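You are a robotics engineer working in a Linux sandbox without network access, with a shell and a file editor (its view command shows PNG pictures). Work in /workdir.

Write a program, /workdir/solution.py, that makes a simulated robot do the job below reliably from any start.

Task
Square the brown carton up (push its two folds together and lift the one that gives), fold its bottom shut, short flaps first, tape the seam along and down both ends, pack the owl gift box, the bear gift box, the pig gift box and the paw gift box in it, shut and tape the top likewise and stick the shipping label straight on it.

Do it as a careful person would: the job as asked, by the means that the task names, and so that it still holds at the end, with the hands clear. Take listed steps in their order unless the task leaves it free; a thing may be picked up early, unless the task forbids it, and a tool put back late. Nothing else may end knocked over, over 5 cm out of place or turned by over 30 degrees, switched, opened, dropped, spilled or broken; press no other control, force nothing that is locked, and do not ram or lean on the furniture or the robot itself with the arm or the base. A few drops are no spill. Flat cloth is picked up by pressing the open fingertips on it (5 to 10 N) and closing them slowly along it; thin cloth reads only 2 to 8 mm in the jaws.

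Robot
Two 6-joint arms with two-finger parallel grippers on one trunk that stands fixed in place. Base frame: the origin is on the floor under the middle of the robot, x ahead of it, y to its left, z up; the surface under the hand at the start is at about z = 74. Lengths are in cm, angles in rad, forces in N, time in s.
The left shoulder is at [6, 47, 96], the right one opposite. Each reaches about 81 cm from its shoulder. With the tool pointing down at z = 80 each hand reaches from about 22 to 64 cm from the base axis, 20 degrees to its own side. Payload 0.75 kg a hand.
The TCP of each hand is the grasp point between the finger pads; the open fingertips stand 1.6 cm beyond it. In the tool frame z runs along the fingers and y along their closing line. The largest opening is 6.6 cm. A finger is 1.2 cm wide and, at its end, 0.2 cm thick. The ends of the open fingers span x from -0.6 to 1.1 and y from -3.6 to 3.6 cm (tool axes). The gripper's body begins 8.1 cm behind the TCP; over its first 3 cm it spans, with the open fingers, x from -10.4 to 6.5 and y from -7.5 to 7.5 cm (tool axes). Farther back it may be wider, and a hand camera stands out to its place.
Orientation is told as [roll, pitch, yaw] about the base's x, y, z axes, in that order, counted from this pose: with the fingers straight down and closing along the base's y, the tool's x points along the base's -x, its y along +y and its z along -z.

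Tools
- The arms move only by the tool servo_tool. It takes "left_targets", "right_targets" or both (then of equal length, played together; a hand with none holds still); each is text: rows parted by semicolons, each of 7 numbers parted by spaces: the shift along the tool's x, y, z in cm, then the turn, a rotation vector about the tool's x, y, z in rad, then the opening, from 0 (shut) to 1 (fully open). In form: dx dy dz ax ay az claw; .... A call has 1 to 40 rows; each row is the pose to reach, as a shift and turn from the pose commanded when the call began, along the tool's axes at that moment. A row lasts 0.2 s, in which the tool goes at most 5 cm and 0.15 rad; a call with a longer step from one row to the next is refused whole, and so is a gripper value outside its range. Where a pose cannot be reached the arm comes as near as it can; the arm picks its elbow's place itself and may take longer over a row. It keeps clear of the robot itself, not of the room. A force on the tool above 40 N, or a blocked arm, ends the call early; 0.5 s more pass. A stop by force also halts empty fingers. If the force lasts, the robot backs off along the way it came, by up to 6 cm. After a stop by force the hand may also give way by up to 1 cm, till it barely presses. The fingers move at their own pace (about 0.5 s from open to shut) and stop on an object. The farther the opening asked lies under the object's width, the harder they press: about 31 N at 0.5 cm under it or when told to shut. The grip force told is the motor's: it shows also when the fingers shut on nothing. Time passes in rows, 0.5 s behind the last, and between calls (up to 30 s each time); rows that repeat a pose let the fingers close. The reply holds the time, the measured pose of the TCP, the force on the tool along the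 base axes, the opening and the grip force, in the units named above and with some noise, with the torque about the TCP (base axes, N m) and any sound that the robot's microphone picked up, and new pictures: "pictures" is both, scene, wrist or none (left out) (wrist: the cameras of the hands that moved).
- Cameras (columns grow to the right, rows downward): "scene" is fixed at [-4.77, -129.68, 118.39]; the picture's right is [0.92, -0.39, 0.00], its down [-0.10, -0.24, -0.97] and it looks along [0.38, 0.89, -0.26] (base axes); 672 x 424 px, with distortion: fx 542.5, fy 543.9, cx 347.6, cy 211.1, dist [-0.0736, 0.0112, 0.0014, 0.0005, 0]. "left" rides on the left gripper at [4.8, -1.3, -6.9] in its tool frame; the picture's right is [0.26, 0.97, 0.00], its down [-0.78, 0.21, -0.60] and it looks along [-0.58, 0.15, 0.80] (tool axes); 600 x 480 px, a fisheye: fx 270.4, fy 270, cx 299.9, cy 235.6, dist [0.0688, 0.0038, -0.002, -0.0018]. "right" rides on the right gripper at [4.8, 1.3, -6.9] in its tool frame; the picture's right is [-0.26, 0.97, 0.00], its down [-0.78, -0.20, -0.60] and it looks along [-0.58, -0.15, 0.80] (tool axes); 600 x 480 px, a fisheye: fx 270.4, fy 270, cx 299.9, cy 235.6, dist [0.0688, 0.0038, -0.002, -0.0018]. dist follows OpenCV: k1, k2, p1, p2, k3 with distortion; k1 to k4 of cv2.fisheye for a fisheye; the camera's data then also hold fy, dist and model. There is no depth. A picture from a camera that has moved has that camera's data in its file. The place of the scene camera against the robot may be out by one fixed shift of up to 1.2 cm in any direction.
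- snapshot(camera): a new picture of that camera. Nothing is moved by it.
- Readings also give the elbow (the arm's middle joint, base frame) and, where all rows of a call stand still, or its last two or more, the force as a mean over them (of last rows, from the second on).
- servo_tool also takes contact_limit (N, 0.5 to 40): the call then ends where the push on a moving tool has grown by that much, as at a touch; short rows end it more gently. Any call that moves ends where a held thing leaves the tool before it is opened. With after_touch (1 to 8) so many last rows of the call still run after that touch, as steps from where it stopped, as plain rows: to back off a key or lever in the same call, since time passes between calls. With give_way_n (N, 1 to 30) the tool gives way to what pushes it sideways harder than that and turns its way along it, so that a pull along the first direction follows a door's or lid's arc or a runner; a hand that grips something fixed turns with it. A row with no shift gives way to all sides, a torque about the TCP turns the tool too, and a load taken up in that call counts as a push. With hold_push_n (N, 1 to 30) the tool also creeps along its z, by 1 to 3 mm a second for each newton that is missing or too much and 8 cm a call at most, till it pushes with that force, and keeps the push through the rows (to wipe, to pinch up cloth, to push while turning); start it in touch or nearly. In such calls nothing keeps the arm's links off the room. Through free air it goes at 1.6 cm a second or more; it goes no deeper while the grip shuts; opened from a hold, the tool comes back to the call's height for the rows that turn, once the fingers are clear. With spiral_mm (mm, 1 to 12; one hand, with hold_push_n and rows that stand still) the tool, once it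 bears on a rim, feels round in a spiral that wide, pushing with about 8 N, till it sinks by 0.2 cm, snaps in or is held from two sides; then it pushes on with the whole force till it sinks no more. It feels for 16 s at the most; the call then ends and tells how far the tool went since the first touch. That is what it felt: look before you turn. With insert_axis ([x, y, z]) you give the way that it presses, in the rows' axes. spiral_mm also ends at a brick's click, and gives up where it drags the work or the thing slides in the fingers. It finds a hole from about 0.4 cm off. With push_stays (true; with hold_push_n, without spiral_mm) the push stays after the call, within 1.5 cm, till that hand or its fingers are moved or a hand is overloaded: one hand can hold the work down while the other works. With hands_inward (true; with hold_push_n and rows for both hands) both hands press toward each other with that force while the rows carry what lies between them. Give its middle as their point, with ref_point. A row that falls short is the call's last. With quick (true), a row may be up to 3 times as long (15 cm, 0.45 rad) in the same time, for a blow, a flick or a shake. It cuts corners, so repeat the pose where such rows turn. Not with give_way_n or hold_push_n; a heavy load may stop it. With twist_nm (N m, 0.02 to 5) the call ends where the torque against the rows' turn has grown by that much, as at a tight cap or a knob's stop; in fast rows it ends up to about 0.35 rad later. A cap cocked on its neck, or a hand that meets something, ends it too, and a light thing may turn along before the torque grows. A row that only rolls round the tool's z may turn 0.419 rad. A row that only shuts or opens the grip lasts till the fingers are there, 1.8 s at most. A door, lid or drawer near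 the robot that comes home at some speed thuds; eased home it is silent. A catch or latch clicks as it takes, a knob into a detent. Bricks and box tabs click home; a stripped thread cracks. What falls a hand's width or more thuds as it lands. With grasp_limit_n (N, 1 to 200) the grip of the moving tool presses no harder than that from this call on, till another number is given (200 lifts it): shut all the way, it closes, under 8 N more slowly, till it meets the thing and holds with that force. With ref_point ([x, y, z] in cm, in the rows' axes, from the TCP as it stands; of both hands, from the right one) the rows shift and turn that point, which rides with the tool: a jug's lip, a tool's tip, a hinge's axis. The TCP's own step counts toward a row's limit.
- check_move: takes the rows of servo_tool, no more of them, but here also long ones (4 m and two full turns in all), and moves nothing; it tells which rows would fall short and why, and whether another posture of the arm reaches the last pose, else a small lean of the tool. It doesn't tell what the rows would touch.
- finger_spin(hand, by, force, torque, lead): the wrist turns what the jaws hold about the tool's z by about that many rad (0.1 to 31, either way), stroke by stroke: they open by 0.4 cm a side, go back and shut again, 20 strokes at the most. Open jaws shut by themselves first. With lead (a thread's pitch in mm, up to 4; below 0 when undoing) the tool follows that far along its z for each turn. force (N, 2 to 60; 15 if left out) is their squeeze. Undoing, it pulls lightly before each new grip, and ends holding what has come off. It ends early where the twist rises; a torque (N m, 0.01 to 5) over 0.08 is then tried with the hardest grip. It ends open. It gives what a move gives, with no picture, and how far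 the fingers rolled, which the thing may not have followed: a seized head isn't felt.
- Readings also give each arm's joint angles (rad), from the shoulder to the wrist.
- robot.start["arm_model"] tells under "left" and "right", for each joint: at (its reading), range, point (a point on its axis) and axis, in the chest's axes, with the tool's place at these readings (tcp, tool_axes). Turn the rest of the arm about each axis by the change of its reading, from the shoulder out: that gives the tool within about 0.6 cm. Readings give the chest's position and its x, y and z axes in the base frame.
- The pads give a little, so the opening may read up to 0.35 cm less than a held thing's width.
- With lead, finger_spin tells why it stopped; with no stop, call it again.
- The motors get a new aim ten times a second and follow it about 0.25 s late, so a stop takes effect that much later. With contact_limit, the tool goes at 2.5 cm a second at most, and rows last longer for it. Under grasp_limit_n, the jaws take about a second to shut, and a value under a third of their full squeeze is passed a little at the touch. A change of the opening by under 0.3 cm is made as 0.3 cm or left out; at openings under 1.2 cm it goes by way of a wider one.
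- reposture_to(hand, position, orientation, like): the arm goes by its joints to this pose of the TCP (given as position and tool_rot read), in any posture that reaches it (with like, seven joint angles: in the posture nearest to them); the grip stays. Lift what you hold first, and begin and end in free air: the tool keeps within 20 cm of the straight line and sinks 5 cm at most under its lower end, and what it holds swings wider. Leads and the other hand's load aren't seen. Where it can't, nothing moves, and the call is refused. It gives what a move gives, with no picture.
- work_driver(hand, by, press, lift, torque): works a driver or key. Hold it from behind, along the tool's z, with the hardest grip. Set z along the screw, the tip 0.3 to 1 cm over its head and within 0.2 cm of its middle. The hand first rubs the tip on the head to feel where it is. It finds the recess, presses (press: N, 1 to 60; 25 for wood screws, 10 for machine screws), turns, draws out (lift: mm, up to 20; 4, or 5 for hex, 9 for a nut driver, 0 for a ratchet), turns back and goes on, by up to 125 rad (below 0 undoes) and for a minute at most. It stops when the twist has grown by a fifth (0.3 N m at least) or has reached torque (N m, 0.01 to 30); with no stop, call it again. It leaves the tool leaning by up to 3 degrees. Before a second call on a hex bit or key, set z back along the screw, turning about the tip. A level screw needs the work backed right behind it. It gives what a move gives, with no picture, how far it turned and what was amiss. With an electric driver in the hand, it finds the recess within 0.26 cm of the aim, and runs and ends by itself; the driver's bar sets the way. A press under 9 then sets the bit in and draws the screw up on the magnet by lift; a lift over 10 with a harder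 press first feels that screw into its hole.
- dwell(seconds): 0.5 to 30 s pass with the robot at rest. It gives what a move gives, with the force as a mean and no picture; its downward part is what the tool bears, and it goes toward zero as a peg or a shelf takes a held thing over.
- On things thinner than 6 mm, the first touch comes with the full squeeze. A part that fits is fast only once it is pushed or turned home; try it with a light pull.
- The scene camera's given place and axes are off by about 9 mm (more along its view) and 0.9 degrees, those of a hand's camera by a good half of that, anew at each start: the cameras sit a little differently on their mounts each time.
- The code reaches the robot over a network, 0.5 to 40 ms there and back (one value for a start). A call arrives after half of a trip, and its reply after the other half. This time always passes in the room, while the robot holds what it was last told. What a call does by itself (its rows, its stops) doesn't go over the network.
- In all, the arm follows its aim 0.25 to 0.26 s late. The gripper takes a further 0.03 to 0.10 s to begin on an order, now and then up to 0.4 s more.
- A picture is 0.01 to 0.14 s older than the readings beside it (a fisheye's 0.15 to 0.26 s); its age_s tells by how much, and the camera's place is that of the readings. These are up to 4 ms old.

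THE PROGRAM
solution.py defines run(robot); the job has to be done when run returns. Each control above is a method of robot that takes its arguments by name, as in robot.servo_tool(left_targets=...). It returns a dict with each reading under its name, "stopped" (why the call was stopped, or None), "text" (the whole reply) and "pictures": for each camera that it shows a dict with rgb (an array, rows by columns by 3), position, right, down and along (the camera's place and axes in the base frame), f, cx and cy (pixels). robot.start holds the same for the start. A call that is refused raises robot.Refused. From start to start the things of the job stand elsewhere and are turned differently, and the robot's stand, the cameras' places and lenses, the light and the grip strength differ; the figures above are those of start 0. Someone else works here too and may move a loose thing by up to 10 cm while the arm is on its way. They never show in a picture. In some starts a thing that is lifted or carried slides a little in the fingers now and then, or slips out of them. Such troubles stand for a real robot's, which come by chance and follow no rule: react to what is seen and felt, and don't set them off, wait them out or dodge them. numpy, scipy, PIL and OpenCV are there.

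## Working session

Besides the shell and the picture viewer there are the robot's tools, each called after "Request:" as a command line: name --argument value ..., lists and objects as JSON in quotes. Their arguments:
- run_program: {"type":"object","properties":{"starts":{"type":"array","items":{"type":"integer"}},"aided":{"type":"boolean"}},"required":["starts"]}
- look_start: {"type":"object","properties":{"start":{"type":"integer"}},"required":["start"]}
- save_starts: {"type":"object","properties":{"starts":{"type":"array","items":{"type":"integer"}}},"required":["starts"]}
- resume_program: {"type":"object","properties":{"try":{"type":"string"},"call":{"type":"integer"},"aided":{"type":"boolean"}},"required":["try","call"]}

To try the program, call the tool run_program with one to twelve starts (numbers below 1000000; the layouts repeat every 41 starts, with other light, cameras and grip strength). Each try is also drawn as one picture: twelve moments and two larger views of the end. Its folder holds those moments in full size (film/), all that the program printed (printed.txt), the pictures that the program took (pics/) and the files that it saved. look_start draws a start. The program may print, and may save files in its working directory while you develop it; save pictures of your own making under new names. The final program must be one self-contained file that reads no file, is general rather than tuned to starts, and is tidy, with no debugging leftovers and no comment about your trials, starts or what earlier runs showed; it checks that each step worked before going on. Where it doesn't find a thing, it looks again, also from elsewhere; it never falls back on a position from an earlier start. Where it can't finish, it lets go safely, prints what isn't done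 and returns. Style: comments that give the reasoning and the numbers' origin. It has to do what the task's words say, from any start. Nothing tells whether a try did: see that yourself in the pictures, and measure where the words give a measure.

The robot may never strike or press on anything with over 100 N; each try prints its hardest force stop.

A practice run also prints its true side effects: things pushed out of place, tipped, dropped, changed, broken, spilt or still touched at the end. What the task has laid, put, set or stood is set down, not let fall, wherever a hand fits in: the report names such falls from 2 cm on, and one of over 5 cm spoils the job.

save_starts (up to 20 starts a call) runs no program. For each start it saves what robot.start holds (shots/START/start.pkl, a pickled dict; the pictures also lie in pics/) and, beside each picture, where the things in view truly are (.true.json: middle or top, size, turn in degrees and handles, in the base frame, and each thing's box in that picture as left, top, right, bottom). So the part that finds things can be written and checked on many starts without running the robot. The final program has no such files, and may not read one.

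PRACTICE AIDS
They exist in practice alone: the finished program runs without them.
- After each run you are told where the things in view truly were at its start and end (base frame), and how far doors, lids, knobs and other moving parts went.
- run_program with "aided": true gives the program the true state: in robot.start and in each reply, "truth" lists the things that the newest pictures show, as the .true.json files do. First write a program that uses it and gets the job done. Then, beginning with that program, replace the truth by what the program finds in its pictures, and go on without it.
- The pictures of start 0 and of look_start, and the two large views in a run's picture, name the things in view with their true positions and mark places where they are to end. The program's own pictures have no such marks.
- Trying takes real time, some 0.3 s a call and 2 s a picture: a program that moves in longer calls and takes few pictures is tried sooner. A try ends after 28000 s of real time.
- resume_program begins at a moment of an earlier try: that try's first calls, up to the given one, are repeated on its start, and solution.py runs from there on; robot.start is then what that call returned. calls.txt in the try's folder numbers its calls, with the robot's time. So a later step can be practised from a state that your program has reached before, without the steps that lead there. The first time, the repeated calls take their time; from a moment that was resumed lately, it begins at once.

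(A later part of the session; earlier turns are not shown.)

```bash
cd /workdir && cat p/40_rig.py && cat d2.py
```

```text
# ==== Driving the arms ============================================================================
# The joints are springs with friction. Each is sent further than it is meant to go: by what its
# friction holds back, by what it sags, and by what a wanted push or a load bends it. The figures
# come from comparing commands with readings, in free air and pressing on the table.

FRICTION = vec(0.2, 0.63, 0.4, 0.3, 0.3, 0.3)
SAG = vec(0, 0.23, 0.11, 0, 0, 0)
STIFFNESS = vec(6000, 24000, 22000, 7800, 3700, 1040)  # N cm for each radian
JAW = 6.6
REST = {side: at(30, -38 * MIRROR[side], 106) @ pointing(20 * MIRROR[side], 0) for side in SIDES}

# A waypoint with the force that the hand is to exert there.
Push = namedtuple('Push', 'pose force')
# What a hand carries, in the hand's frame; `contact` is the point with which it pushes.
Load = namedtuple('Load', 'bulk grip weight balance contact', defaults=[NOTHING, None, 0.0, 0 * Z, 0 * Z])


class Hand:
    """One hand: where it is meant to be (`aim`), was sent (`sent`) and is (`now`)."""

    def __init__(self, side, reply):
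        self.side, self.load, self.faults = side, Load(), np.zeros(9)
        self.read(reply)
        self.claw = min(self.width / JAW, 1.0)
        self.halt()

    def read(self, reply):
        roll, pitch, turn = np.degrees(reply[self.side + '_tool_rot'])
        self.reading = at(*reply[self.side + '_position']) @ rz(turn) @ ry(pitch) @ rx(roll) @ DOWN @ TIP
        self.now = truly(self.side, self.reading, self.faults)
        self.width = reply[self.side + '_width']

    def correct(self, faults):
        self.faults = self.faults + faults
        now = truly(self.side, self.reading, self.faults)
        self.aim, self.now = now @ inv(self.now) @ self.aim, now

    def halt(self):
        self.aim, self.sent = self.now, self.reading
        self.force, self.drag = 0 * Z, SAG / FRICTION

    @property
    def miss(self):
        return place((self.now - self.aim) @ at(*self.load.contact))

    def hold(self, thing, grip):
        self.load = Load(moved(inv(grip), thing.bulk), grip, thing.WEIGHT,
                         *apply(inv(grip), [thing.BALANCE, thing.CONTACT]))

    def trim(self, share):
        """Rows count from the robot's last command, which is never told. A hand that rests off
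        its aim in free air shows that this lies elsewhere than thought."""
        self.sent = self.sent @ blend(at(), inv(self.aim) @ self.now, share)

    def bulk(self):
        return arm_bulk(self.side, posture(self.side, self.now)[0], self.claw, self.load.bulk)

    def commands(self, poses, forces):
        """What to send so that the hand passes through these poses with these forces."""
        joints = posture(self.side, at(*-self.faults[6:]) @ [self.aim, *poses])[0]
        drags = []
        for step in wrap(np.diff(joints, axis=0)):
            self.drag = np.clip(self.drag + step / 0.23, -1, 1)
            drags.append(self.drag)
        joints = joints[1:]
        points = [self.load.contact, self.load.balance]
        nudged = tip_at(self.side, joints[:, None] + np.degrees(1e-4) * np.eye(6))
        levers = (apply(nudged, points) - apply(tip_at(self.side, joints), points)[:, None]) / 1e-4
        torques = np.einsum('njk,nk->nj', levers[:, :, 0], forces)
        torques += levers[:, :, 1, 2] * self.load.weight
        joints = joints - self.faults[:6] + FRICTION * drags - SAG + np.degrees(torques / STIFFNESS)
        return tip_at(self.side, np.clip(joints, JOINT_LOW, JOINT_HIGH))


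class Rig:
    def __init__(self, robot, scene):
        self.robot, self.scene = robot, scene
        self.hands = {side: Hand(side, robot.start) for side in SIDES}
        self.left, self.right = self.hands.values()
        self.heard = ''
        self.random = np.random.default_rng(0)

    def take(self, reply):
        for hand in self.hands.values():
            hand.read(reply)
        self.heard += str(reply.get('heard', ''))
        return reply

    def wait(self, seconds):
        calls = int(np.ceil(seconds / 30))
        for _ in range(calls):
            self.take(self.robot.dwell(seconds=max(seconds / calls, 0.5)))

    def send(self, commands, **limits):
        """Plays poses row by row. Tells whether a touch that was asked for ended them early."""
        for first in range(0, len(next(iter(commands.values()))), 40):
            rows = {}
            for side, poses in commands.items():
                hand, poses = self.hands[side], poses[first:first + 40]
                steps = to_steps(TIP @ inv(hand.sent) @ poses @ inv(TIP))
                rows[side + '_targets'] = '; '.join(
                    ' '.join('%.4f' % v for v in (*s[:3], *np.radians(s[3:]), hand.claw))
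                    for s in steps)
                hand.sent = poses[-1]
            reply = self.take(self.robot.servo_tool(**rows, **limits))
            why = reply['stopped'] or next((key for key in reply if 'out of reach' in key), None)
            if why:
                touched = 'contact_limit' in limits and 'as much as was asked' in why
                for side in SIDES:
                    if side in commands or side + ' hand' in why:
                        self.hands[side].halt()
                expect(touched, why)
                return True
        return False

    def move(self, ways, speed=8.0, stay=0, **limits):
        """Takes the hands straight from waypoint to waypoint, in step with each other.

        `ways` gives each hand its poses or pushes. A row lasts 0.2 s; in it a hand turns at most
        6.5 degrees and its push changes by at most 1.5 N, which bends the arm by up to 1.3 cm.
        """
        keys = {side: [Push(self.hands[side].aim, self.hands[side].force)]
                + [key if isinstance(key, Push) else Push(key, 0 * Z) for key in way]
                for side, way in ways.items()}
        poses, forces = ({side: [] for side in ways} for _ in range(2))
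        for k in range(1, max(map(len, keys.values()))):
            legs = {side: (way[min(k, len(way)) - 1], way[min(k, len(way) - 1)])
                    for side, way in keys.items()}
            rows = max(max(*np.divide(apart(a.pose, b.pose), (0.2 * speed, min(0.7 * speed, 6.5))),
                           norm(b.force - a.force) / 1.5, 1) for a, b in legs.values())
            shares = np.linspace(0, 1, int(np.ceil(rows)) + 1)[1:]
            for side, (a, b) in legs.items():
                poses[side] += list(blend(a.pose, b.pose, shares))
                forces[side] += list(a.force + np.outer(shares, b.force - a.force))
        commands = {}
        for side in ways:
            hand = self.hands[side]
            commands[side] = hand.commands(poses[side] + poses[side][-1:] * stay,
                                           np.array(forces[side] + forces[side][-1:] * stay))
            hand.aim, hand.force = keys[side][-1]
        # A trim, or friction that changes sides, may make a step too long for one row.
        legs = {side: list(zip([self.hands[side].sent, *way], way)) for side, way in commands.items()}
        rows = np.max([[np.divide(apart(*leg), (4.5, 8)) for leg in way] for way in legs.values()], (0, 2))
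        return self.send({side: np.concatenate([blend(*leg, np.linspace(0, 1, int(n) + 2)[1:])
                                                for leg, n in zip(way, rows)])
                          for side, way in legs.items()}, **limits)

    def glide(self, ways, speed=8.0):
        """A move that ends in free air, where the hands can be trimmed."""
        self.move(ways, speed)
        for side in ways:
            hand = self.hands[side]
            if not near(hand.aim, hand.now, 1.5, 6):
                hand.trim(1)
                self.move({side: [hand.aim]})
            hand.trim(0.6)

    def grip(self, side, claw, force=200):
        """Opens or shuts the fingers and tells the width at which they stand."""
        hand = self.hands[side]
        hand.claw = claw
        self.move({side: [Push(hand.aim, hand.force)]}, stay=3 if force == 200 else 7,
                  grasp_limit_n=force)
        return hand.width

    def press(self, side, pose, force, within=2.0):
        """Presses on a surface that is thought to lie at `pose`, and tells where it does lie.

        The arm is a spring, so the force is right only once the aim is where the hand is held.
        """
        hand, along, found = self.hands[side], force / norm(force), pose
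        self.move({side: [Push(pose, hand.force if hand.force.any() else 0.3 * force), Push(pose, force)]}, 5)
        for _ in range(3):
            sunk = hand.miss @ along
            found = at(*sunk * along) @ found
            expect(apart(found, pose)[0] < within, f'the {side} hand met no surface where expected')
            self.move({side: [Push(found, force)]})
            if abs(hand.miss @ along) < 0.2:
                break
        return found

    def travel(self, side, goal, claw=None):
        """Takes a hand to a pose in free air, round whatever is in the way."""
        hand = self.hands[side]
        if claw is None or hand.load.grip is not None:
            claw = hand.claw
        route = self.route(hand, goal, max(claw, hand.claw))
        hand.claw, poses = claw, []
        for first, last in zip(route, route[1:]):
            probe = tip_at(side, np.linspace(first, last, 21))
            rows = 20 * np.max(np.transpose(apart(probe[:-1], probe[1:])) / (3.4, 6.3))
            poses += list(tip_at(side, np.linspace(first, last, int(rows) + 2)[1:]))
        self.glide({side: poses}, 18)

    def route(self, hand, goal, claw):
        """Postures between which the joints can run evenly with 3 cm to spare, or near the two
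        ends with as much as there is. Ways round are drawn at random, mostly with the arm raised."""
        side, load = hand.side, hand.load.bulk
        ends, span = posture(side, np.array([hand.aim, goal]))
        expect(joint_room(ends[1], span[1]) > -0.3, f'a pose is out of the {side} arm\'s reach')
        blocks, beside = self.scene.blocks(), self.hands[OTHER[side]].bulk()

        def spare(routes, samples):
            joints = np.concatenate([np.linspace(routes[:, k], routes[:, k + 1], samples, axis=1)
                                     for k in range(routes.shape[1] - 1)], 1)
            bulk = arm_bulk(side, joints, claw, load)
            gaps = np.dstack([self.scene.gaps(bulk, blocks, bare=-1), gap_to_itself(bulk, load) + 2,
                              gap_between(bulk, beside) - 1])
            needed = 3.0
            for end in ([0], [-1]):
                gone = norm(bulk[..., :3] - bulk[:, end, :, :3]).max(-1, keepdims=True)
                needed = np.minimum(needed, gaps[:, end] + 0.15 * gone - 0.7)
            outward = apply(rz(-MIRROR[side] * joints[..., 0]) @ at(*-SHOULDER[side]) @ links(side, joints)[2], [0 * Z])
            return np.minimum(gaps - needed, outward[..., 0] - 6).min((1, 2))

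        if spare(ends[None], 60)[0] >= 0:
            return ends
        nearest, most = None, -np.inf
        for spread in np.linspace(0.5, 2, 10):
            shares = np.sort(np.clip(self.random.uniform(-0.4, 1.4, (30, 2, 6)), 0, 1), 1)
            vias = ends[0] + shares * (ends[1] - ends[0])
            vias += spread * self.random.normal((0, -14, -6, 0, 0, 0), (6, 12, 14, 8, 12, 8), vias.shape)
            routes = np.insert(np.clip(vias, JOINT_LOW + 6, JOINT_HIGH - 6), [0, 2], ends, axis=1)
            lengths = norm(np.diff(routes, axis=1) * (2, 2, 1.5, 1, 1, 0.7)).sum(1)
            rough = spare(routes, 8)
            for i in np.argsort(lengths - 1000 * np.minimum(rough, 0))[:3]:
                fine = spare(routes[[i]], 40)[0]
                if fine >= 0:
                    return routes[i]
                if fine > most:
                    nearest, most = routes[i], fine
        expect(most > -1.5, f'the {side} hand finds no free way')
        return nearest

    def back_off(self, side):
        """Out of whatever a hand was doing: back along its fingers, and up."""
        hand = self.hands[side]
        if hand.now[2, 3] < TABLE + 28:
            back = hand.now @ at(z=-5)
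            self.move({side: [hand.now, back, at(z=8) @ back]}, 5)

    def rests(self, side):
        return near(self.hands[side].aim, REST[side], 3, 10)

    def rest(self, *sides):
        for side in sides:
            if not self.rests(side):
                self.travel(side, REST[side], 1.0)


import pickle, glob, json, sys, os, time
from PIL import Image
for _f in sorted(glob.glob('/workdir/p/[1-8]*.py')): exec(compile(open(_f).read(), _f, 'exec'))
np.set_printoptions(suppress=True, linewidth=200, precision=2)
def rdir(n=None):
    return sorted(glob.glob('/workdir/runs/*'))[-1] if n is None else glob.glob('/workdir/runs/%03d_start%s' % (n if isinstance(n, tuple) else (int(n), '*')))[0]
def picture(f):
    d = json.load(open(f[:-4] + '.json')); d['rgb'] = np.array(Image.open(f).convert('RGB')); return d
def load(f): return View(f[:-4].split('_')[-1], picture(f))
def shot(n):
    T = {}
    for f in glob.glob(f'/workdir/shots/{n}/pics/*.true.json'):
        for t in json.load(open(f))['things']: T[t['name']] = t
    return pickle.load(open(f'/workdir/shots/{n}/start.pkl', 'rb')), T
def sheet(ims, cols=3, w=600, names=None, out='/workdir/tmp/a.png'):
    o = []
    for k, im in enumerate(ims):
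        name = str(names[k]) if names else ''
        if isinstance(im, str):
            name = name or os.path.basename(im)[:-4]
            f = im; im = np.array(Image.open(im).convert('RGB'))
            if f.endswith('left.png') or f.endswith('right.png'): im = im[::-1, ::-1]
        if im.ndim == 2: im = np.dstack([np.uint8(np.clip(im * 255., 0, 255))] * 3)
        im = cv2.resize(np.ascontiguousarray(im), (w, int(im.shape[0] * w / im.shape[1])), interpolation=cv2.INTER_AREA if w < im.shape[1] else cv2.INTER_CUBIC)
        cv2.putText(im, name, (4, 14), 0, 0.45, (255, 255, 0), 1, cv2.LINE_AA)
        o.append(im)
    rows = [o[i:i + cols] for i in range(0, len(o), cols)]
    hs = [max(i.shape[0] for i in r) for r in rows]
    W = np.zeros((sum(hs), w * min(cols, len(o)), 3), np.uint8); y = 0
    for r, h in zip(rows, hs):
        for k, im in enumerate(r): W[y:y + im.shape[0], k * w:(k + 1) * w] = im
        y += h
    Image.fromarray(W).save(out)
exec(open('/workdir/truth.py').read())
def start_views(S):
    arms = np.vstack([Hand(s, S).bulk() for s in SIDES])
    return [View(c, S['pictures'][c], arms) for c in ('left', 'right', 'scene')]
def start_scene(n):
    f = f'/workdir/tmp/scene{n}.pkl'
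    S, T = shot(n); sc = Scene()
    for k in (*GIFT_SIZES, 'feeder', 'flat'): sc.things[k.replace('flat', 'carton')] = true_thing(T, k)
    if os.path.exists(f):
        G, sc.edge, sc.bare = pickle.load(open(f, 'rb')); sc.things['gun'] = Gun(G); return S, sc
    V = start_views(S); v = V[2]
    # register the scene camera by the true boxes' pixels, then find the gun by its red parts
    red = np.float32((v.colour[..., 0] > .65) & (v.colour[..., 1] > -.35))
    o = options(x=np.arange(20, 62, .7), y=np.arange(-80, -32, .7), a=np.arange(-30, 46, 3))
    P = np.vstack([lattice(np.linspace(-5.7, 6, 9), (-.9, .9), (-1.3, 1.5)), Gun.HUB + place(rz(np.arange(0, 360, 15)) @ at(3.3, 0, 2.8))])
    G = (at(o.x, o.y, 76.9) @ rz(o.a))[:, 0]
    s = np.concatenate([v.sample(cv2.GaussianBlur(red, (0, 0), 1.5), v.project(apply(g, P))).mean(1) for g in np.array_split(G, 8)])
    sc.things['gun'] = Gun(G[s.argmax()])
    map_table(sc, V)
    pickle.dump((G[s.argmax()], sc.edge, sc.bare), open(f, 'wb'))
    return S, sc
def draw(sc, extra=(), dots=None, k=2):
    im = np.dstack([np.where(sc.bare > 0, 255, 170)] * 3).astype(np.uint8)
    im[MAP_X[:, None] < np.polyval(sc.edge, MAP_Y)] = (200, 220, 255)
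    im = cv2.resize(im[::-1, ::-1].copy(), None, fx=k / 2, fy=k / 2, interpolation=cv2.INTER_NEAREST)
    px = lambda P: np.int32(np.c_[(MAP_Y[-1] - P[:, 1]), (MAP_X[-1] - P[:, 0])] * k)
    if dots is not None:
        for p in px(dots): cv2.circle(im, tuple(map(int, p)), 0, (255, 120, 255))
    for col, bl in [((0, 0, 0), sc.blocks())] + [(c, t.blocks()) for c, t in zip([(255, 0, 0), (0, 160, 0), (0, 0, 255), (200, 120, 0)], extra)]:
        for b in bl: cv2.polylines(im, [cv2.convexHull(px(apply(b.pose, lattice(*[(-h, h) for h in b.half]))))], True, col, 1)
    return im
def overlay(v, pose, dashes, blocks=(), col=(0, 255, 0), k=1, im=None):
    im = cv2.resize(v.rgb, None, fx=k, fy=k, interpolation=cv2.INTER_CUBIC) if im is None else im
    d = dashes[~hidden(place(pose), dashes.mean(1), blocks)]
    for a, b in (v.project(d, pose) + .5) * k - .5:
        cv2.line(im, tuple(np.int32(16 * a).tolist()), tuple(np.int32(16 * (a + .5 * (b - a))).tolist()), col, 1, cv2.LINE_AA, 4)
    return im
def pmap(f, xs):
    from multiprocessing import Pool
    with Pool(2) as p: return p.map(f, xs)
def old_log(r):
    """yields (n, reply, truth so far) of an experiment run"""
    T = {}
    for e in pickle.load(open(rdir(r) + '/log.pkl', 'rb')):
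        t = e['reply'].get('truth') or []
        now = {x['name']: x for x in (t['things'] if isinstance(t, dict) else t)}
        T = {**T, **now}
        yield e['n'], e['reply'], T
def bare_bulk(reply): return np.vstack([Hand(s, reply).bulk() for s in SIDES])
import zlib
def log_of(r):
    d = rdir(r); L = pickle.load(open(d + '/log.pkl', 'rb'))
    if not os.path.exists(d + '/crc.pkl'):
        pickle.dump({zlib.crc32(np.array(Image.open(f).convert('RGB')).tobytes()): f for f in glob.glob(d + '/pics/*.png')}, open(d + '/crc.pkl', 'wb'))
    F = pickle.load(open(d + '/crc.pkl', 'rb'))
    for s in L['shots']: s['file'] = F.get(s['crc'])
    return L
def eyes_of(n):
    S, T = shot(n); rig = Rig(SimpleNamespace(start=S), Scene()); E = Eyes(rig); E.views = [E.view(c, S) for c in (LEFT, RIGHT, 'scene')]; E.find_casts(); return E, T
def err(th, tr):
    if tr is None: return vec(0, 0, 0)
    per = 90 if isinstance(th, Gift) and th.half[0] == th.half[1] else th.PERIOD
    return vec(*(place(th.pose) - place(tr.pose))[:2], wrap(yaw(th.pose) - yaw(tr.pose), per))
SHAPES = {'carton': Flat(at(z=TABLE)), 'gun': Gun(at(z=TABLE + Gun.HEIGHT)), 'feeder': Feeder(at(z=TABLE + Feeder.HEIGHT)), **{name: Gift(at(z=TABLE + size[2] / 2), size) for name, size in GIFT_SIZES.items()}}
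def show(v, *things, k=1, mask=None):
    im = cv2.resize(v.rgb if mask is None else np.uint8(v.rgb * (1 - .6 * mask[..., None]) + .6 * mask[..., None] * (255, 0, 255)), None, fx=k, fy=k, interpolation=cv2.INTER_CUBIC)
    for t, c in zip(things, [(0, 255, 0), (255, 0, 0), (0, 160, 255)] + [(255, 255, 0)] * 9):
        if t is not None: overlay(v, v.pose, apply(t.pose, t.outline), t.blocks(), c, k, im)
    return im
def thaw(x):
    if not isinstance(x, tuple): return x
    if x[0] == 'Gift': return Gift(x[1]['pose'], 2 * x[1]['half'])
    t = object.__new__(globals()[x[0]]); vars(t).update(x[1]); return t
def job_at(r, k):
    L = log_of(r); S = L['states'][k]; n = int(rdir(r).split('start')[-1]) % 41
    job = Job(SimpleNamespace(Refused=KeyError, start=shot(min(n, 39))[0])); job.things.update({k: thaw(v) for k, v in S['things'].items()}); job.scene.edge, job.scene.bare = S['map']; job.eyes.mounts, job.eyes.casts = S['eyes']
    for k, v in S['job'].items(): setattr(job, k, thaw(v))
    for s, h in job.rig.hands.items(): vars(h).update(S['hands'][s])
    return job, L
def surveyed(r):
    """Eyes of a run just before calibration"""
    L = log_of(r); C = L['states']['cal']; F = pickle.load(open(rdir(r) + '/crc.pkl', 'rb'))
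    E = object.__new__(Eyes); E.scene = Scene(); E.rig = Rig(SimpleNamespace(start=shot(0)[0]), E.scene); E.mounts = dict.fromkeys(MOUNT, np.zeros(6)); E.views = []
    for c, crc, reading, arms in C['views']:
        v = View(c, picture(F[crc]), arms); v.given, v.reading = v.pose, reading; E.views.append(v)
    E.scene.things.update({k: thaw(v) for k, v in C['things'].items()}); E.casts = C.get('casts') or L['states'][1]['eyes'][1]
    return E, C['T']
def look_at(r, k, L=None):
    """(eyes, views, before, after, true, look) of a logged look"""
    L = L or log_of(r); F = pickle.load(open(rdir(r) + '/crc.pkl', 'rb')); l = L['looks'][k]; V = []
    for c, crc, pose in l['views']: v = View(c, picture(F[crc]), l['arms']); v.pose = pose; V.append(v)
    E = object.__new__(Eyes); E.scene = SimpleNamespace(blocks=lambda *a: [Block(*b) for b in l['others']], things={l['name']: thaw(l['before'])}); E.casts = l['casts']
    E.rig = SimpleNamespace(random=np.random.default_rng(0), wait=lambda s: 0, hands={s: SimpleNamespace(now=l.get('tip')) for s in SIDES}); E.view = lambda c: [v for v in V if v.camera == c][0]
    return E, V, thaw(l['before']), thaw(l['after']), thaw(l['true']), l
def looks_sheet(r, ks, w=450, cols=4):
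    ims = []
    for k in ks:
        E, V, b, a, t, l = look_at(r, k); ims += [show(v, a, t)[::-1, ::-1] if v.camera in SIDES else show(v, a, t) for v in V]
    sheet(ims, cols, w)
def trace(r, t0, t1, side=RIGHT, F=np.eye(4), P=np.eye(4)):
    for rep, h in log_of(r)['calls']:
        if t0 <= rep['t'] <= t1:
            a, n, f = h[side]; R = F[:3, :3].T
            print(rep['t'], 'aim', place(inv(F) @ a @ P).round(1), 'miss', (R @ place((n - a) @ P)).round(1), '%.0f°' % apart(a, n)[1], 'F', (R @ f).round(), 'felt', -(R @ rep[side + '_wrist_force']).round(), rep.get('heard') or '')
def film(r, t):
    return min(glob.glob(rdir(r) + '/film/*'), key=lambda f: abs(float(f.split('_')[-1][:-5]) - t))
def legs(r, end='top', t0=0):
    last = None
    for s in log_of(r)['shots']:
        if s['reply']['t'] < t0: continue
        v = tuple(round(s['T'].get(f'brown carton {n} {end} flap', {'now': np.nan})['now'], 1) for n in ('left', 'right', 'front', 'back'))
        if v != last: print(int(s['reply']['t']), v, end='; ')
        last = v
    print()

def freeze(x): return (type(x).__name__, {k: v for k, v in vars(x).items() if k != 'parts'}) if isinstance(x, Thing) else x
def dry_at(n, k):
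    S = pickle.load(open(f'/workdir/tmp/dry{n}_{k}.pkl', 'rb')); job = Job(SimpleNamespace(Refused=KeyError, start=shot(n)[0]))
    job.things.update({k: thaw(v) for k, v in S['things'].items()}); job.scene.edge, job.scene.bare = S['map']
    for k, v in S['job'].items(): setattr(job, k, thaw(v))
    return job
```

```bash
cd /workdir && cat p/60_eyes.py && sed -n '/^class Flat/,$p' p/30_things.py
```

```text
# ---- Finding things

# The bounds of each thing's colour less the table's, measured under many lights.
WHITE = (-0.26, 0.0, 0.3), (0.02, 0.22, 9)
PAINTS = {'carton': ((-0.1, -0.9, -1.5), (0.45, -0.09, 1)), 'gun': ((0.42, -0.2, -2), (9, 0.3, 1)),
          'feeder': WHITE, 'label': WHITE,
          'owl': ((-9, 0.0, -2), (-0.27, 0.22, 1)), 'bear': ((-0.2, -9, -1), (0.16, -0.29, 1)),
          'pig': ((0.05, 0.07, -0.6), (0.36, 0.2, 1)), 'paw': ((-0.08, 0.22, -1.2), (0.3, 9, 1))}

# How far off a thing may be: shifts and turns, and for a carton also its skew and its four flaps.
ON_TABLE = vec(1.2, 1.2, 0.03, 0.1, 0.1, 6)
ASKEW = vec(1.2, 1.2, 1, 2.5, 2.5, 6)  # as it seems before the robot is calibrated
STANDING = vec(1.2, 1.2, 0.15, 0.7, 0.7, 5, 3, 12, 12, 12, 12)
LYING = vec(1.5, 2.5, 0.3, 0.2, 0.2, 6, 8, 3, 3, 3, 3)
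IN_HAND = vec(0.4, 0.15, 0.4, 1.5, 7, 1.5)
# How far off the robot may be: a camera on its mount, each joint's zero and the arm's foot; and
# what the joints' play adds to that in any one picture.
MOUNT = {'scene': vec(0.7, 0.7, 1.1, 0.7, 0.7, 0.7), **dict.fromkeys(SIDES, vec(0.3, 0.3, 0.4, 0.4, 0.4, 0.4))}
FAULTS = vec(1.2, 1.2, 1.2, 3, 2, 2, 0.6, 0.6, 0.6)
PLAY = {'scene': vec(0.15, 0.15, 0.15, 0.06, 0.06, 0.06), **dict.fromkeys(SIDES, vec(0.15, 0.15, 0.15, 0.3, 0.3, 0.3))}

Guess = namedtuple('Guess', 'merit thing')  # a merit of 1 is what a right guess usually has


def best_of(*guesses):
    return max(guesses, key=lambda guess: guess.merit)


def shown(view, mask, thing, poses, scale=1.0):
    """For each pose, the share of the thing's painted parts that lies on the mask. What can't be
    seen counts a third."""
    points = np.vstack([apply(part.pose, part.half * lattice(
        *(np.linspace(-0.8, 0.8, int(1.2 + np.sqrt(1.5 * h))) for h in part.half))) for part in thing.painted])
    points = points.mean(0) + scale * (points - points.mean(0))
    return view.sample(np.where(view.clear, mask - 1 / 3, 0), view.project(apply(poses, points))).mean(-1) + 1 / 3


def expected(thing):
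    """The thing as it should be, and how far from that it may be."""
    if not isinstance(thing, Carton):
        return thing, ON_TABLE if thing.upright else ASKEW
    if not thing.upright:
        return thing, LYING
    thing = thing.put_at(thing)
    if thing.flaps[list(LONG)].min() > 80:
        return thing.with_flaps(SHORT + LONG, 90), np.r_[STANDING[:7], np.ones(4)]
    return thing, STANDING


def around(thing, distance, angle):
    x, y, _ = thing.middle[:, None] + np.arange(-distance, distance + 1)
    return x, y, np.arange(-angle, angle + 1, 10)


def likely_poses(view, mask, thing, xs, ys, turns):
    """The few places where the thing's shape best matches a patch of its colour: the patch fills
    the shape, but not the shape enlarged."""
    middle = thing.middle
    spots = lattice(xs, ys, [middle[2]])
    spots = spots[view.sample(ndimage.maximum_filter(mask, 15), view.project(spots)) > 0.5]
    poses = (at(*spots.T)[:, None] @ rz(turns) @ at(*-middle) @ thing.pose).reshape(-1, 4, 4)
    scores = np.concatenate([2 * shown(view, mask, thing, some) - shown(view, mask, thing, some, 1.5)
                             for some in np.array_split(poses, len(poses) // 9000 + 1)])
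    for _ in range(8):
        if scores.max(initial=0) > 0.5:
            best = poses[scores.argmax()]
            scores[(norm(place(poses) - place(best)) < 5) & (np.abs(wrap(yaw(poses) - yaw(best))) < 19)] = 0
            yield best


class Eyes:
    def __init__(self, rig):
        self.rig, self.scene = rig, rig.scene
        self.mounts = dict.fromkeys(MOUNT, np.zeros(6))
        self.views, self.casts = [], {}

    def view(self, camera):
        picture = self.rig.robot.snapshot(camera=camera)['pictures'][camera]
        view = View(camera, picture, np.vstack([hand.bulk() for hand in self.rig.hands.values()]))
        view.given, view.reading = view.pose, camera in SIDES and self.rig.hands[camera].reading
        view.pose = self.true_camera(view, {})
        return view

    def true_camera(self, view, changes):
        """Where a picture was taken from, by the calibration with these changes."""
        camera = view.camera
        pose = view.given @ from_steps(self.mounts[camera] + changes.get((camera, 'mount'), 0) + changes.get(view, 0))
        if camera not in SIDES:
            return pose
        faults = self.rig.hands[camera].faults + changes.get((camera, 'faults'), 0)
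        return truly(camera, view.reading, faults) @ inv(view.reading) @ pose

    @lru_cache(maxsize=8)
    def mask(self, view, name):
        """The pixels of a thing's colour. A gift box is a patch of white and its own colour; that
        and the label are filled in where they bear print."""
        def painted(paint):
            return (cv2.inRange(view.colour, *PAINTS[paint] + self.casts[view.camera]) > 0) & view.clear

        own, white = painted(name), painted('label')
        mask = np.float32(own)
        if name not in ('carton', 'gun'):
            patches = ndimage.label(ndimage.binary_closing(own | white, iterations=2))[0]
            sizes, owns, whites = (np.bincount(patches.ravel(), np.ravel(part)) for part in (patches > 0, own, white))
            mask[:] = 0
            for patch in np.flatnonzero((sizes > 100) & (owns > 0.04 * sizes) & (whites > 0.1 * sizes)):
                hull = cv2.convexHull(cv2.findNonZero(np.uint8(patches == patch)))
                inside = cv2.fillConvexPoly(0 * mask, hull, 1)
                around = cv2.dilate(inside, None, iterations=3) > 0
                if name not in GIFT_SIZES or name == max(GIFT_SIZES, key=lambda g: painted(g)[around].sum()):
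                    mask = np.maximum(mask, inside)
        return cv2.GaussianBlur(mask, (0, 0), 2)

    def tried(self, views, name, thing, doubt, frame=None):
        """How good a guess turns out, by its edges and its colour, and the thing as fitted.

        Each picture's evidence is kept apart, so that it can be taken anew once the others have
        narrowed the search.
        """
        varied = partial(thing.varied, frame=at(*place(thing.pose)) if frame is None else frame)
        evidence, sight, match = {None: (np.diag(doubt ** -2.0), 0 * doubt)}, {}, {}
        for view in views + views * (len(views) > 1):
            evidence.pop(view, None)
            weight, pull = map(sum, zip(*evidence.values()))
            mean, spread, sight[view], match[view] = fit_outline(
                view, lambda values: (view.pose @ from_steps(values[:6]), varied(values[6:])),
                self.scene.blocks(name), np.r_[np.zeros(6), np.linalg.solve(weight, pull)],
                block_diag(np.diag(PLAY[view.camera] ** 2), inv(weight)), self.rig.random)
            if match[view] > 0.35:
                sure = inv(spread[6:, 6:])
                evidence[view] = sure - weight, sure @ mean[6:] - pull
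        thing = varied(np.linalg.solve(*map(sum, zip(*evidence.values()))))
        seen = sum(sight.values())
        agreement = sum(sight[view] * match[view] for view in views) / max(seen, 0.4 + 0.5 * seen)
        colour = max(shown(view, self.mask(view, name), thing, thing.pose) for view in views)
        return Guess(agreement / thing.CLEAR * min(0.7 + 0.5 * colour, 1), thing)

    def searched(self, view, name, thing, doubt, *grid):
        return best_of(Guess(0, thing), *(self.tried([view], name, thing.but(pose=pose), doubt)
                                          for pose in likely_poses(view, self.mask(view, name), thing, *grid)))

    def glance(self, name, *cameras, or_else=(), within=16):
        """Finds a thing anew from where the cameras are, also if someone has moved it. `or_else`
        are other shapes that it may have, such as the one it had before a step."""
        guises = [expected(thing) for thing in (self.scene.things[name], *or_else)]
        self.rig.wait(0.5)  # pictures are up to 0.3 s old
        views = [self.view(camera) for camera in cameras]
        for view, hand in itertools.product(views, self.rig.hands.values()):
            load = moved(hand.now, hand.load.bulk)
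            view.clear &= ~view.covered_by(balls(load[:, :3], load[:, 3] + 0.5))
        guess, *others = (self.tried(views, name, *guise) for guise in guises)
        guess = best_of(guess, *(other._replace(merit=other.merit - 0.06) for other in others))
        for thing, doubt in guises:
            if guess.merit < 0.9:  # from the other cameras it may be hidden by something foreign
                alone = best_of(self.tried(views[:1], name, thing, doubt),
                                self.searched(views[0], name, thing, doubt, *around(thing, within, thing.PERIOD / 2)))
                guess = best_of(guess, self.tried(views, name, alone.thing, doubt),
                                alone._replace(merit=alone.merit - 0.15))
        if guess.merit > 0.7:
            self.scene.things[name] = guess.thing
        return guess.merit > 0.7

    def aim(self, side, target, distance, slope, azimuth=None):
        plan = plan_look(self.scene, self.rig.hands[side], self.rig.hands[OTHER[side]].bulk(),
                         target, distance, slope, azimuth)
        if plan.room > 0.5:
            self.rig.travel(side, plan.path[0], 1.0)
        return plan.choice.azimuth

    def find(self, name, side, distance=26, slope=65, or_else=()):
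        """Goes to look at a thing; where it isn't found, from farther off and from elsewhere."""
        target = self.scene.things[name].middle
        self.rig.rest(OTHER[side])
        azimuth = None
        for farther, turn in ((0, 50), (8, -100), (12, 50), (16, 0)):
            azimuth = self.aim(side, target, distance + farther, slope, azimuth) + turn
            if self.glance(name, side, 'scene', or_else=or_else, within=18 + farther):
                return self.scene.things[name]
        raise Trouble(f'the {name} is not found')

    def grip_on(self, side, name, thing, *cameras):
        """Sees how a thing sits in the fingers. Returns the hand's pose in the thing's frame."""
        self.rig.wait(0.5)
        hand, views = self.rig.hands[side], [self.view(camera) for camera in cameras]
        pads, guess = hand.now @ inv(PAD), Guess(0.6, thing.but(pose=hand.now @ inv(hand.load.grip)))
        for swivel in (0, -12, 12, -24, 24, -36, 36):
            if guess.merit < 0.85:
                held = thing.but(pose=pads @ ry(swivel) @ PAD @ inv(hand.load.grip))
                guess = best_of(guess, self.tried(views, name, held, IN_HAND, pads))
        hand.hold(thing, inv(guess.thing.pose) @ hand.now)
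        return hand.load.grip

    def sees_paint(self, name, side):
        """Whether a thing's colour is still where it was."""
        self.rig.wait(0.5)
        view, thing = self.view(side), self.scene.things[name]
        return shown(view, self.mask(view, name), thing, thing.pose) > 0.55

    def sees_tape(self, side, end):
        """Whether tape runs from 3 cm down that end well onto the seam. It makes the board's blue
        0.4 to 0.6 weaker than it is 5.5 cm to either side, except farther off, where it glares."""
        pose = self.scene.things['carton'].pose
        self.rig.rest(OTHER[side])
        self.aim(side, place(pose @ at(8 * end)), 24, 45, yaw(pose) + 90 + 90 * end)
        self.glance('carton', side, 'scene')
        line = vec(*((LENGTH + BOARD, 0, z) for z in (-3, -1.5)), *((x, 0, 0) for x in (10, 8, 6)))
        points = line * (end, 1, 1) + np.outer((-1, 1, -5.5, 5.5), Y)[:, None]
        view = self.view(side)
        pixels = view.project(apply(self.scene.things['carton'].pose, points))
        blue, clear = view.sample(view.colour[..., 1], pixels), view.sample(view.clear, pixels).min(0) > 0.9
        return (blue[:2].mean(0) < blue[2:].mean(0) - 0.15)[clear].all()

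    def survey(self):
        """Finds the things, and calibrates the robot by seeing them from many postures."""
        shapes = {'carton': Flat(at(z=TABLE)), 'gun': Gun(at(z=TABLE + Gun.HEIGHT)),
                  'feeder': Feeder(at(z=TABLE + Feeder.HEIGHT)),
                  **{name: Gift(at(z=TABLE + size[2] / 2), size) for name, size in GIFT_SIZES.items()}}
        self.views = [self.view(camera) for camera in (LEFT, RIGHT, 'scene')]
        looks = map(self.look_down, lattice((40, 52, 30), (36, 18, -2, -26, -55), [TABLE]))
        first = self.views[:2] + list(itertools.islice(looks, 5))
        self.find_casts()
        best = dict.fromkeys(shapes, Guess(0, None))
        for count, view in enumerate(itertools.chain(first, looks), 1):
            for name, shape in shapes.items():
                turns = np.arange(0, shape.PERIOD, 10) - shape.PERIOD / 2
                best[name] = best_of(best[name], self.searched(
                    view, name, shape, ON_TABLE, range(20, 72), range(-85, 45), turns))
            missing = [name for name, guess in best.items() if guess.merit < 0.95 - count / 60]
            if count >= len(first) and not missing:
                break
        expect(not missing, 'not found: ' + ', '.join(missing))
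        self.scene.things.update({name: guess.thing for name, guess in best.items()})
        map_table(self.scene, self.views)
        for side in (RIGHT, LEFT):
            self.rig.rest(OTHER[side])
            for pose in plan_tour(self.scene, side, self.rig.hands[OTHER[side]].bulk(), self.rig.random):
                self.rig.travel(side, pose, 1.0)
                self.still_view(side)
        self.calibrate()
        map_table(self.scene, self.views)

    def look_down(self, spot):
        side = RIGHT if spot[1] < 0 else LEFT
        self.rig.rest(OTHER[side])
        self.aim(side, spot, 40, 80)
        return self.still_view(side)

    def find_casts(self):
        """Each camera's colour cast is told by the table. The carton is the yellowest third of it."""
        ground, seen = lattice(range(30, 60), range(-62, 30), [TABLE]), {}
        for view in self.views:
            pixels = view.project(ground)
            seen.setdefault(view.camera, []).extend(
                view.sample(view.colour, pixels)[view.sample(view.clear, pixels) > 0.9])
        for camera, colours in seen.items():
            self.casts[camera] = np.median(sorted(colours, key=lambda c: c[1])[len(colours) // 3:], 0)

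    def still_view(self, side):
        self.rig.wait(0.5)
        self.views.append(self.view(side))
        return self.views[-1]

    def calibrate(self):
        """Finds each thing in each picture by itself, and then the faults that make all pictures
        agree best. Outlines that stay far off count less and less."""
        things, sights = self.scene.things, {}
        for view, (name, thing) in itertools.product(self.views, things.items()):
            merit, thing = self.searched(view, name, thing, ASKEW, *around(thing, 6, 10))
            if merit > 0.65:
                sights.setdefault(view, {})[name] = Sight(view, view.pose, thing, self.scene.blocks(name))
        doubts = {**dict.fromkeys(things, ON_TABLE * (4, 4, 1, 1, 1, 2)),
                  **{(camera, 'mount'): doubt for camera, doubt in MOUNT.items()},
                  **{(side, 'faults'): FAULTS for side in SIDES},
                  **{view: PLAY[view.camera] for view in self.views}}
        spreads = np.concatenate(list(doubts.values()))
        index = dict(zip(doubts, np.split(np.arange(len(spreads)), np.cumsum(list(map(len, doubts.values()))))))

        def changes(values):
            return {key: (spreads * values)[i] for key, i in index.items()}

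        def fitted(name, changed):
            return things[name].varied(changed[name], at(*place(things[name].pose)))

        def misfits(view, changed):
            pose = self.true_camera(view, changed)
            return np.concatenate([sight.shifts(pose, fitted(name, changed)) for name, sight in sights[view].items()])

        values = 0 * spreads
        for pixels in (60, 20, 8, 4, 3):
            weight, pull = np.eye(len(values)), -values
            for view, seen in sights.items():
                keys = index.keys() & {view, (view.camera, 'mount'), (view.camera, 'faults'), *seen}
                basis = np.eye(len(values))[np.concatenate([index[key] for key in keys])]
                off = misfits(view, changes(values))
                levers = slopes(lambda step: misfits(view, changes(values + step @ basis)), 0 * basis[:, 0]) @ basis
                trust = np.concatenate([sight.weights for sight in seen.values()]) / (1 + (off / pixels) ** 2) ** 2 / 2
                weight, pull = weight + levers.T * trust @ levers, pull - levers.T * trust @ off
            values = values + np.linalg.solve(weight, pull)
        changed = changes(values)
        things.update({name: fitted(name, changed) for name in things})
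        for view in self.views:
            view.pose = self.true_camera(view, changed)
        for camera in MOUNT:
            self.mounts[camera] = self.mounts[camera] + changed[camera, 'mount']
        for side, hand in self.rig.hands.items():
            hand.correct(changed[side, 'faults'])


class Flat(Thing):
    """The carton as it comes. Its frame is on the table under the middle of its lower long wall,
    with x toward the top flaps and y toward the left fold."""
    MIDDLE, HALF = at(0, -WIDTH, 0.6), vec(DEPTH, LENGTH + WIDTH, 0.6)
    ANGLE = 2  # the short walls' slope, by which the right fold stands 0.55 cm off the table
    parts = [Block(MIDDLE, HALF)]
    bulk = moved(MIDDLE, filling(HALF, 1.0))
    outline = rectangle(MIDDLE @ rx(-1) @ at(z=0.2), *HALF[:2])


class Carton(Thing):
    """The squared carton. Its frame is in the middle of the rim that is worked on, level with the
    long flaps' creases, with x along the seam and z out of the carton.

    `flaps` are the angles of that rim's flaps, 0 when straight and 90 when shut. `floored` says
    that the other end is shut, `skew` by how much the walls are out of square.
    """
    HALVES = WIDTH, WIDTH, LENGTH, LENGTH

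    def __init__(self, pose, flaps=(0, 0, 0, 0), floored=False, skew=0.0):
        super().__init__(pose)
        self.flaps, self.floored, self.skew = vec(*flaps), floored, skew

    @property
    def height(self):
        return WALL + (BOARD / 2 if self.floored else FLAP)

    def standing(self, x, y, azimuth):
        return self.but(pose=at(x, y, TABLE + self.height) @ rz(azimuth))

    def fallen(self):
        """Standing, or lying on a long wall; with one end shut, also upside down."""
        shut = self.floored or self.flaps.min() > 80
        carton = Carton(None, floored=shut).standing(*self.middle[:2], yaw(self.pose))
        middle = carton.pose @ at(z=WIDTH + BOARD - carton.height)
        facing = 180 * (self.pose[:3, 2] @ middle[:3, 1] > 0)
        lying = [carton.but(pose=middle @ rz(turn) @ rx(90) @ at(z=WALL / 2)) for turn in (facing, facing + 180)]
        return [carton, *lying, Carton(None, [90] * 4).put_at(carton)][:4 if shut else 2]

    def put_at(self, other):
        return self.standing(*place(other.pose)[:2], yaw(other.pose))

    def with_flaps(self, pair, angle):
        flaps = self.flaps.copy()
        flaps[list(pair)] = angle
        return self.but(flaps=flaps)

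    @property
    def creases(self):
        """A frame at the middle of each flap's crease: x points inward, z out of the carton.
        The short flaps are creased one board lower, so that the long ones can lie on them."""
        ends = rz(vec(180, 0)) @ at(-LENGTH) @ rz(self.skew) @ at(-BOARD / 2, 0, -BOARD)
        sides = rz(vec(90, -90) + self.skew) @ at(-WIDTH) @ rz(-self.skew) @ at(-BOARD / 2)
        return np.concatenate([ends, sides])

    @property
    def parts(self):
        """The four flaps, then the four walls."""
        creases, down = self.creases, self.height / 2
        flaps, walls = creases @ ry(self.flaps) @ at(z=FLAP / 2), creases @ at(z=-down)
        return ([Block(p, vec(BOARD / 2, h, FLAP / 2)) for p, h in zip(flaps, self.HALVES)]
                + [Block(p, vec(BOARD / 2, h, down)) for p, h in zip(walls, self.HALVES)])

    def panels(self, step):
        """The rims of the flaps, which are cut 0.25 cm narrow, and of the walls."""
        rims = []
        for crease, angle, half, low in zip(self.creases, self.flaps, self.HALVES, (BOARD, BOARD, 0, 0)):
            down = self.height / 2 - low
            rims += [rectangle(crease @ ry(angle) @ at(z=FLAP / 2) @ ry(-90), FLAP / 2, half - 0.25, step),
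                     rectangle(crease @ at(z=-down) @ ry(-90), down, half + BOARD / 2, step)]
        return rims

    @property
    def outline(self):
        return np.concatenate(self.panels(1.0))

    def varied(self, change, frame):
        return super().varied(change, frame).but(skew=self.skew + change[6], flaps=self.flaps + change[7:])

    @property
    def bulk(self):
        top = FLAP * max(0, cos(self.flaps).max())
        half = vec(LENGTH + BOARD, WIDTH + BOARD, (top + self.height) / 2)
        return moved(at(z=top - half[2]), filling(half, 2.5))


def raised(flat, angle):
    """The carton as it lies once its short walls have risen so, with its frame at the bottom rim."""
    middle = at(-WALL / 2, -WIDTH * cos(angle), BOARD + WIDTH * sin(angle))
    return Carton(flat.pose @ middle @ rz(-90) @ rx(90), skew=angle - 90)


def flattened(carton):
    """The reverse: how a lying carton would lie if flat, and how far its short walls have risen."""
    if isinstance(carton, Flat):
        return carton, Flat.ANGLE
    angle = 90 + carton.skew
    pose = carton.pose @ inv(raised(Flat(at()), angle).pose)
    return Flat(at(*place(pose)[:2], TABLE) @ rz(yaw(pose))), angle


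# ==== The room that is left =======================================================================

# The robot's own bench, the arms' feet and the post behind them.
FIXED = [Block(at(-2.5, 0, 80.3), vec(20.5, 60, 3)), Block(at(-22, 3, 125), vec(5, 9, 45)),
         Block(at(5, 47, 88), vec(9, 9, 5)), Block(at(5, -47, 88), vec(9, 9, 5))]
TABLE_TOP = Block(at(50, 0, TABLE - 50), vec(200, 200, 50))
MAP_X, MAP_Y = np.arange(10, 95, 0.5), np.arange(-95, 70, 0.5)

# One way of doing a step: the hand and its waypoints, the least clearance on the way, how much is
# wrong with it in all, the balls that it sweeps, and the values of the options that it took.
Plan = namedtuple('Plan', 'side path room cost swept choice')


def shortfall(room, enough):
    """What too little clearance costs; a collision costs far more."""
    return np.maximum(enough - room, 0) ** 2 + 30 * np.maximum(0.1 - room, 0)


def least_room(plans):
    return min(plan.room for plan in plans)


class Scene:
    """What is known of the table: the job's things, its near edge, and where else it is bare."""

    def __init__(self):
        self.things = {}
        self.edge = vec(0, 17)  # x = edge[0] * y + edge[1]
        # Distance from the nearest foreign thing. Until the table has been seen it is taken to
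        # be covered with them, about 20 cm high.
        self.bare = np.full((len(MAP_X), len(MAP_Y)), -9.0)

    def blocks(self, *left_out):
        return [block for name, thing in self.things.items() if name not in left_out
                for block in thing.blocks()]

    def without(self, *names, **added):
        scene = Scene()
        scene.edge, scene.bare = self.edge, self.bare
        scene.things = {name: thing for name, thing in self.things.items() if name not in names} | added
        return scene

    def inside_edge(self, points):
        return points[..., 0] - np.polyval(self.edge, points[..., 1])

    def gap_to_foreign(self, bulk):
        """Of foreign things only the ground is known. They are taken to rise from it at 2 in 1,
        which is steeper than the leaflet that leans behind the work."""
        i = np.clip((bulk[..., 0] - MAP_X[0]) * 2, 0, len(MAP_X) - 1).astype(int)
        j = np.clip((bulk[..., 1] - MAP_Y[0]) * 2, 0, len(MAP_Y) - 1).astype(int)
        rise = np.maximum(bulk[..., 2] - TABLE - 2, 0)
        return (0.9 * self.bare[i, j] + 0.45 * rise - bulk[..., 3]).min(-1)

    def gaps(self, bulk, blocks, bare=3.0):
        """Clearances of a set of balls, one for each obstacle, along the last axis."""
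        blocks = [TABLE_TOP._replace(bare=bare), *FIXED, *blocks]
        gaps = [self.gap_to_foreign(bulk), *(gap_to_block(bulk, block) for block in blocks)]
        return np.stack(np.broadcast_arrays(*gaps), -1)

    def ranked(self, side, paths, claw, blocks, choices, cost=0.0, load=NOTHING, beside=NOTHING,
               enough=2.0, count=1):
        """The best few of the paths. Each clearance under `enough` adds to an option's cost.

        `beside` are the other arm's balls. Options are looked at in the order of what their
        joints alone cost, until none that is left can be better.
        """
        joints, span = posture(side, paths)
        jumps = np.abs(np.diff(joints, axis=1)).max((1, 2), initial=0) > 120
        slack = np.where(jumps, -9, joint_room(joints, span).min(1))
        floor = np.ravel(cost) + shortfall(slack, enough)
        order, plans = np.argsort(floor), []
        for first in range(0, len(order), 24):
            batch = order[first:first + 24]
            if len(plans) == count and floor[batch[0]] >= plans[-1].cost - 0.3:
                break
            bulk = arm_bulk(side, joints[batch], claw, load)
            these = [b._replace(pose=b.pose[batch]) if b.pose.ndim == 4 else b for b in blocks]
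            gaps = np.column_stack([self.gaps(bulk, these).min(1),
                                    gap_to_itself(bulk, load).min(1),
                                    gap_between(bulk, beside).min(1)])
            costs = floor[batch] + shortfall(gaps, enough).sum(1)
            plans += [Plan(side, paths[i], min(slack[i], gaps[k].min()), costs[k], bulk[k],
                           SimpleNamespace(**{name: v[i, 0] for name, v in vars(choices).items()}))
                      for k, i in enumerate(batch)]
            plans = sorted(plans, key=lambda plan: plan.cost)[:count]
        return plans

    def best(self, *args, **kwargs):
        return self.ranked(*args, **kwargs)[0]


def tightened(plan, room, enough=2.0):
    """The plan with one more clearance taken into account."""
    return plan._replace(room=min(plan.room, room), cost=plan.cost + shortfall(room, enough))


def best_pair(lefts, rights):
    """Of two hands' plans, played together, the pair that goes best. Each arm may be 1 cm from
    where it is read, so they keep 1 cm more from each other than from things."""
    lowest, best = np.inf, None
    for left, right in sorted(itertools.product(lefts, rights), key=lambda pair: pair[0].cost + pair[1].cost):
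        if left.cost + right.cost < lowest - 0.2:
            right = tightened(right, gap_between(left.swept, right.swept).min() - 1)
            if left.cost + right.cost < lowest:
                lowest, best = left.cost + right.cost, (left, right)
    return best
```

```bash
cd /workdir && sed -n '/== 4 /,$p' runs/089_start7/out.txt | cut -c1-170 | head -50; ls runs/089_start7 runs/089_start7/film
```

```text
  375 == 4 stand it up
  405 == 5 fold the short bottom flaps
  453 #22 see carton ls 1.03 err [-0.  -0.4  0.   0.3] [ 1 -2 -1 -1 -1] true [ 35.6  -8.2  92.1 134.1] [  7   0   0 -27 -17]
  469    bend/l 0.4 finger-0x16x18@10 lean=8 tilt=0 roll=-180 y=2
  475 TROUBLE a flap is jammed < fold_short:2236 bend:2218
  490 #24 BAD carton ls 0.63 err [ 3.4 -7.9 -0.1 -2. ] [ 18 -29  20  -3  -4] true [ 32.4  -0.4  92.1 136.3] [-10  28 -20 -27 -16]
  509 #25 BAD carton ls 0.72 err [ 4.3 -0.4 -0.1 81.6] [ 20  73 -49  -5  12] true [ 32.4  -0.4  92.1 -43.7] [-10 -20  28 -16 -27]
  528 #26 BAD carton ls 0.65 err [ 4.4 -0.3 -0.1 81. ] [ 20  73 -49  -5  12] true [ 32.3  -0.5  92.1 -43.2] [-10 -20  28 -16 -27]
  547 #27 BAD carton ls 0.72 err [ 4.2 -0.3 -0.2 80. ] [ 22  75 -39 -11  14] true [ 32.4  -0.4  92.1 -43.7] [-10 -20  28 -16 -27]
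  547 == 5 fold the short bottom flaps
  566 #28 BAD carton ls 0.63 err [ 4.2 -0.3 -0.2 80. ] [ 22  75 -39 -11  14] true [ 32.4  -0.4  92.1 -43.7] [-10 -20  28 -16 -27]
  571 #29 BAD carton ls 0.62 err [ 4.3 -0.3 -0.2 79.5] [ 22  75 -39 -11  14] true [ 32.3  -0.5  92.1 -43.2] [-10 -20  28 -16 -27]
  577 #30 BAD carton ls 0.80 err [-1.   0.7 -0.1 -1.1] [14 22  2 -1  0] true [ 32.3  -0.5  92.1 136.8] [-10  28 -20 -27 -16]
  590 #31 BAD carton rs 0.86 err [-0.6  0.4 -0.1  0.8] [ 8 12 -4  4  1] true [ 32.4  -0.4  92.1 136.3] [-10  28 -20 -27 -16]
  608 #32 see carton ls 1.01 err [-0.  -0.  -0.1  0.4] [ 0  2 -2 -2  0] true [ 36.7  -8.2  92.1 143.7] [ -6  28 -20 -27 -17]
  623    bend/l 0.4 finger-0x16x18@10 lean=8 tilt=0 roll=-180 y=0
  623    bend/r 0.2 finger-0x16x18@10 lean=0 tilt=0 roll=135 y=2
  630 STOP stopped in row 30 (right hand): the force on the tool passed its limit at 43 N (the readings are from after the stop); the commanded pose is now the m
  630 TROUBLE stopped in row 30 (right hand): the force on the tool passed its limit at 43 N (the readings are from after the stop); the commanded pose is now the measure
  648 #34 BAD carton ls 0.94 err [ 0.1 -0.3 -0.1 -0.3] [  1  -2 -30  -3  -4] true [ 32.2  -2.9  92.1 144.8] [ -6  27   3 -27 -17]
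  655 #35 BAD carton ls 0.97 err [ 0.  -0.3 -0.1 -0.2] [  1  -1 -36  -1   0] true [ 32.2  -2.9  92.1 144.8] [ -6  27   3 -27 -17]
  655 == 5 fold the short bottom flaps
  660 #36 BAD carton ls 0.96 err [-0.  -0.3 -0.1 -0. ] [  1  -1 -33  -1  -3] true [ 32.2  -2.9  92.1 144.8] [ -6  27   3 -27 -17]
  670 #37 BAD carton rs 0.95 err [ 0.1 -0.  -0.1  0.1] [  1  -1 -30   6  -2] true [ 32.2  -2.9  92.1 144.8] [ -6  27   3 -27 -17]
  687 #38 see carton ls 1.02 err [ 0.   0.  -0.1  0.2] [ 1  2 -3 -1  0] true [ 35.8  -7.6  92.1 143.7] [ -6  27   3 -27 -17]
  698    bend/l 0.2 finger-0x16x18@10 lean=0 tilt=-15 roll=-135 y=0
  698    bend/r 0.4 finger-0x16x18@10 lean=8 tilt=0 roll=-180 y=0
  704 TROUBLE a flap is jammed < fold_short:2236 bend:2218
  720 #40 BAD carton ls 0.94 err [ 0.2 -0.4 -0.1 -0.1] [ 0  0 21 -3 -3] true [ 31.9  -2.2  92.1 154.8] [ -4  24 -10 -27 -17]
  725 #41 see carton ls 1.00 err [ 0.1 -0.4 -0.   0.4] [ 0 -2  0 -2  0] true [ 31.9  -2.2  92.1 154.8] [ -4  24 -10 -27 -17]
  725 == 5 fold the short bottom flaps
  772    bend/l 0.4 finger-0x16x18@10 lean=8 tilt=0 roll=-180 y=2
  772    bend/r 0.2 finger-0x16x18@10 lean=0 tilt=0 roll=135 y=0
  779 STOP stopped in row 28 (right hand): the force on the tool passed its limit at 42 N (the readings are from after the stop); the commanded pose is now the m
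  779 TROUBLE stopped in row 28 (right hand): the force on the tool passed its limit at 42 N (the readings are from after the stop); the commanded pose is now the measure
  795 #46 BAD carton ls 0.79 err [ 1.1 -1.1 -0.1  0.6] [-10  -4 -22  -2  -2] true [ 31.4  -2.8  92.1 147.4] [  1  25   6 -27 -17]
  812 #47 see carton ls 1.01 err [ 0.1 -0.4 -0.1  0. ] [ 1 -2 -1 -1 -1] true [ 31.4  -2.8  92.1 147.4] [  1  25   6 -27 -17]
  822 real 847 s, 253 calls, 123 pictures
runs/089_start7:
calls.txt
film
film.png
log.pkl
out.txt
pics
printed.txt
solution.py

runs/089_start7/film:
00_0s.png
01_51s.png
02_105s.png
03_230s.png
04_301s.png
05_426s.png
06_528s.png
07_577s.png
08_648s.png
09_720s.png
10_756s.png
11_822s.png
```

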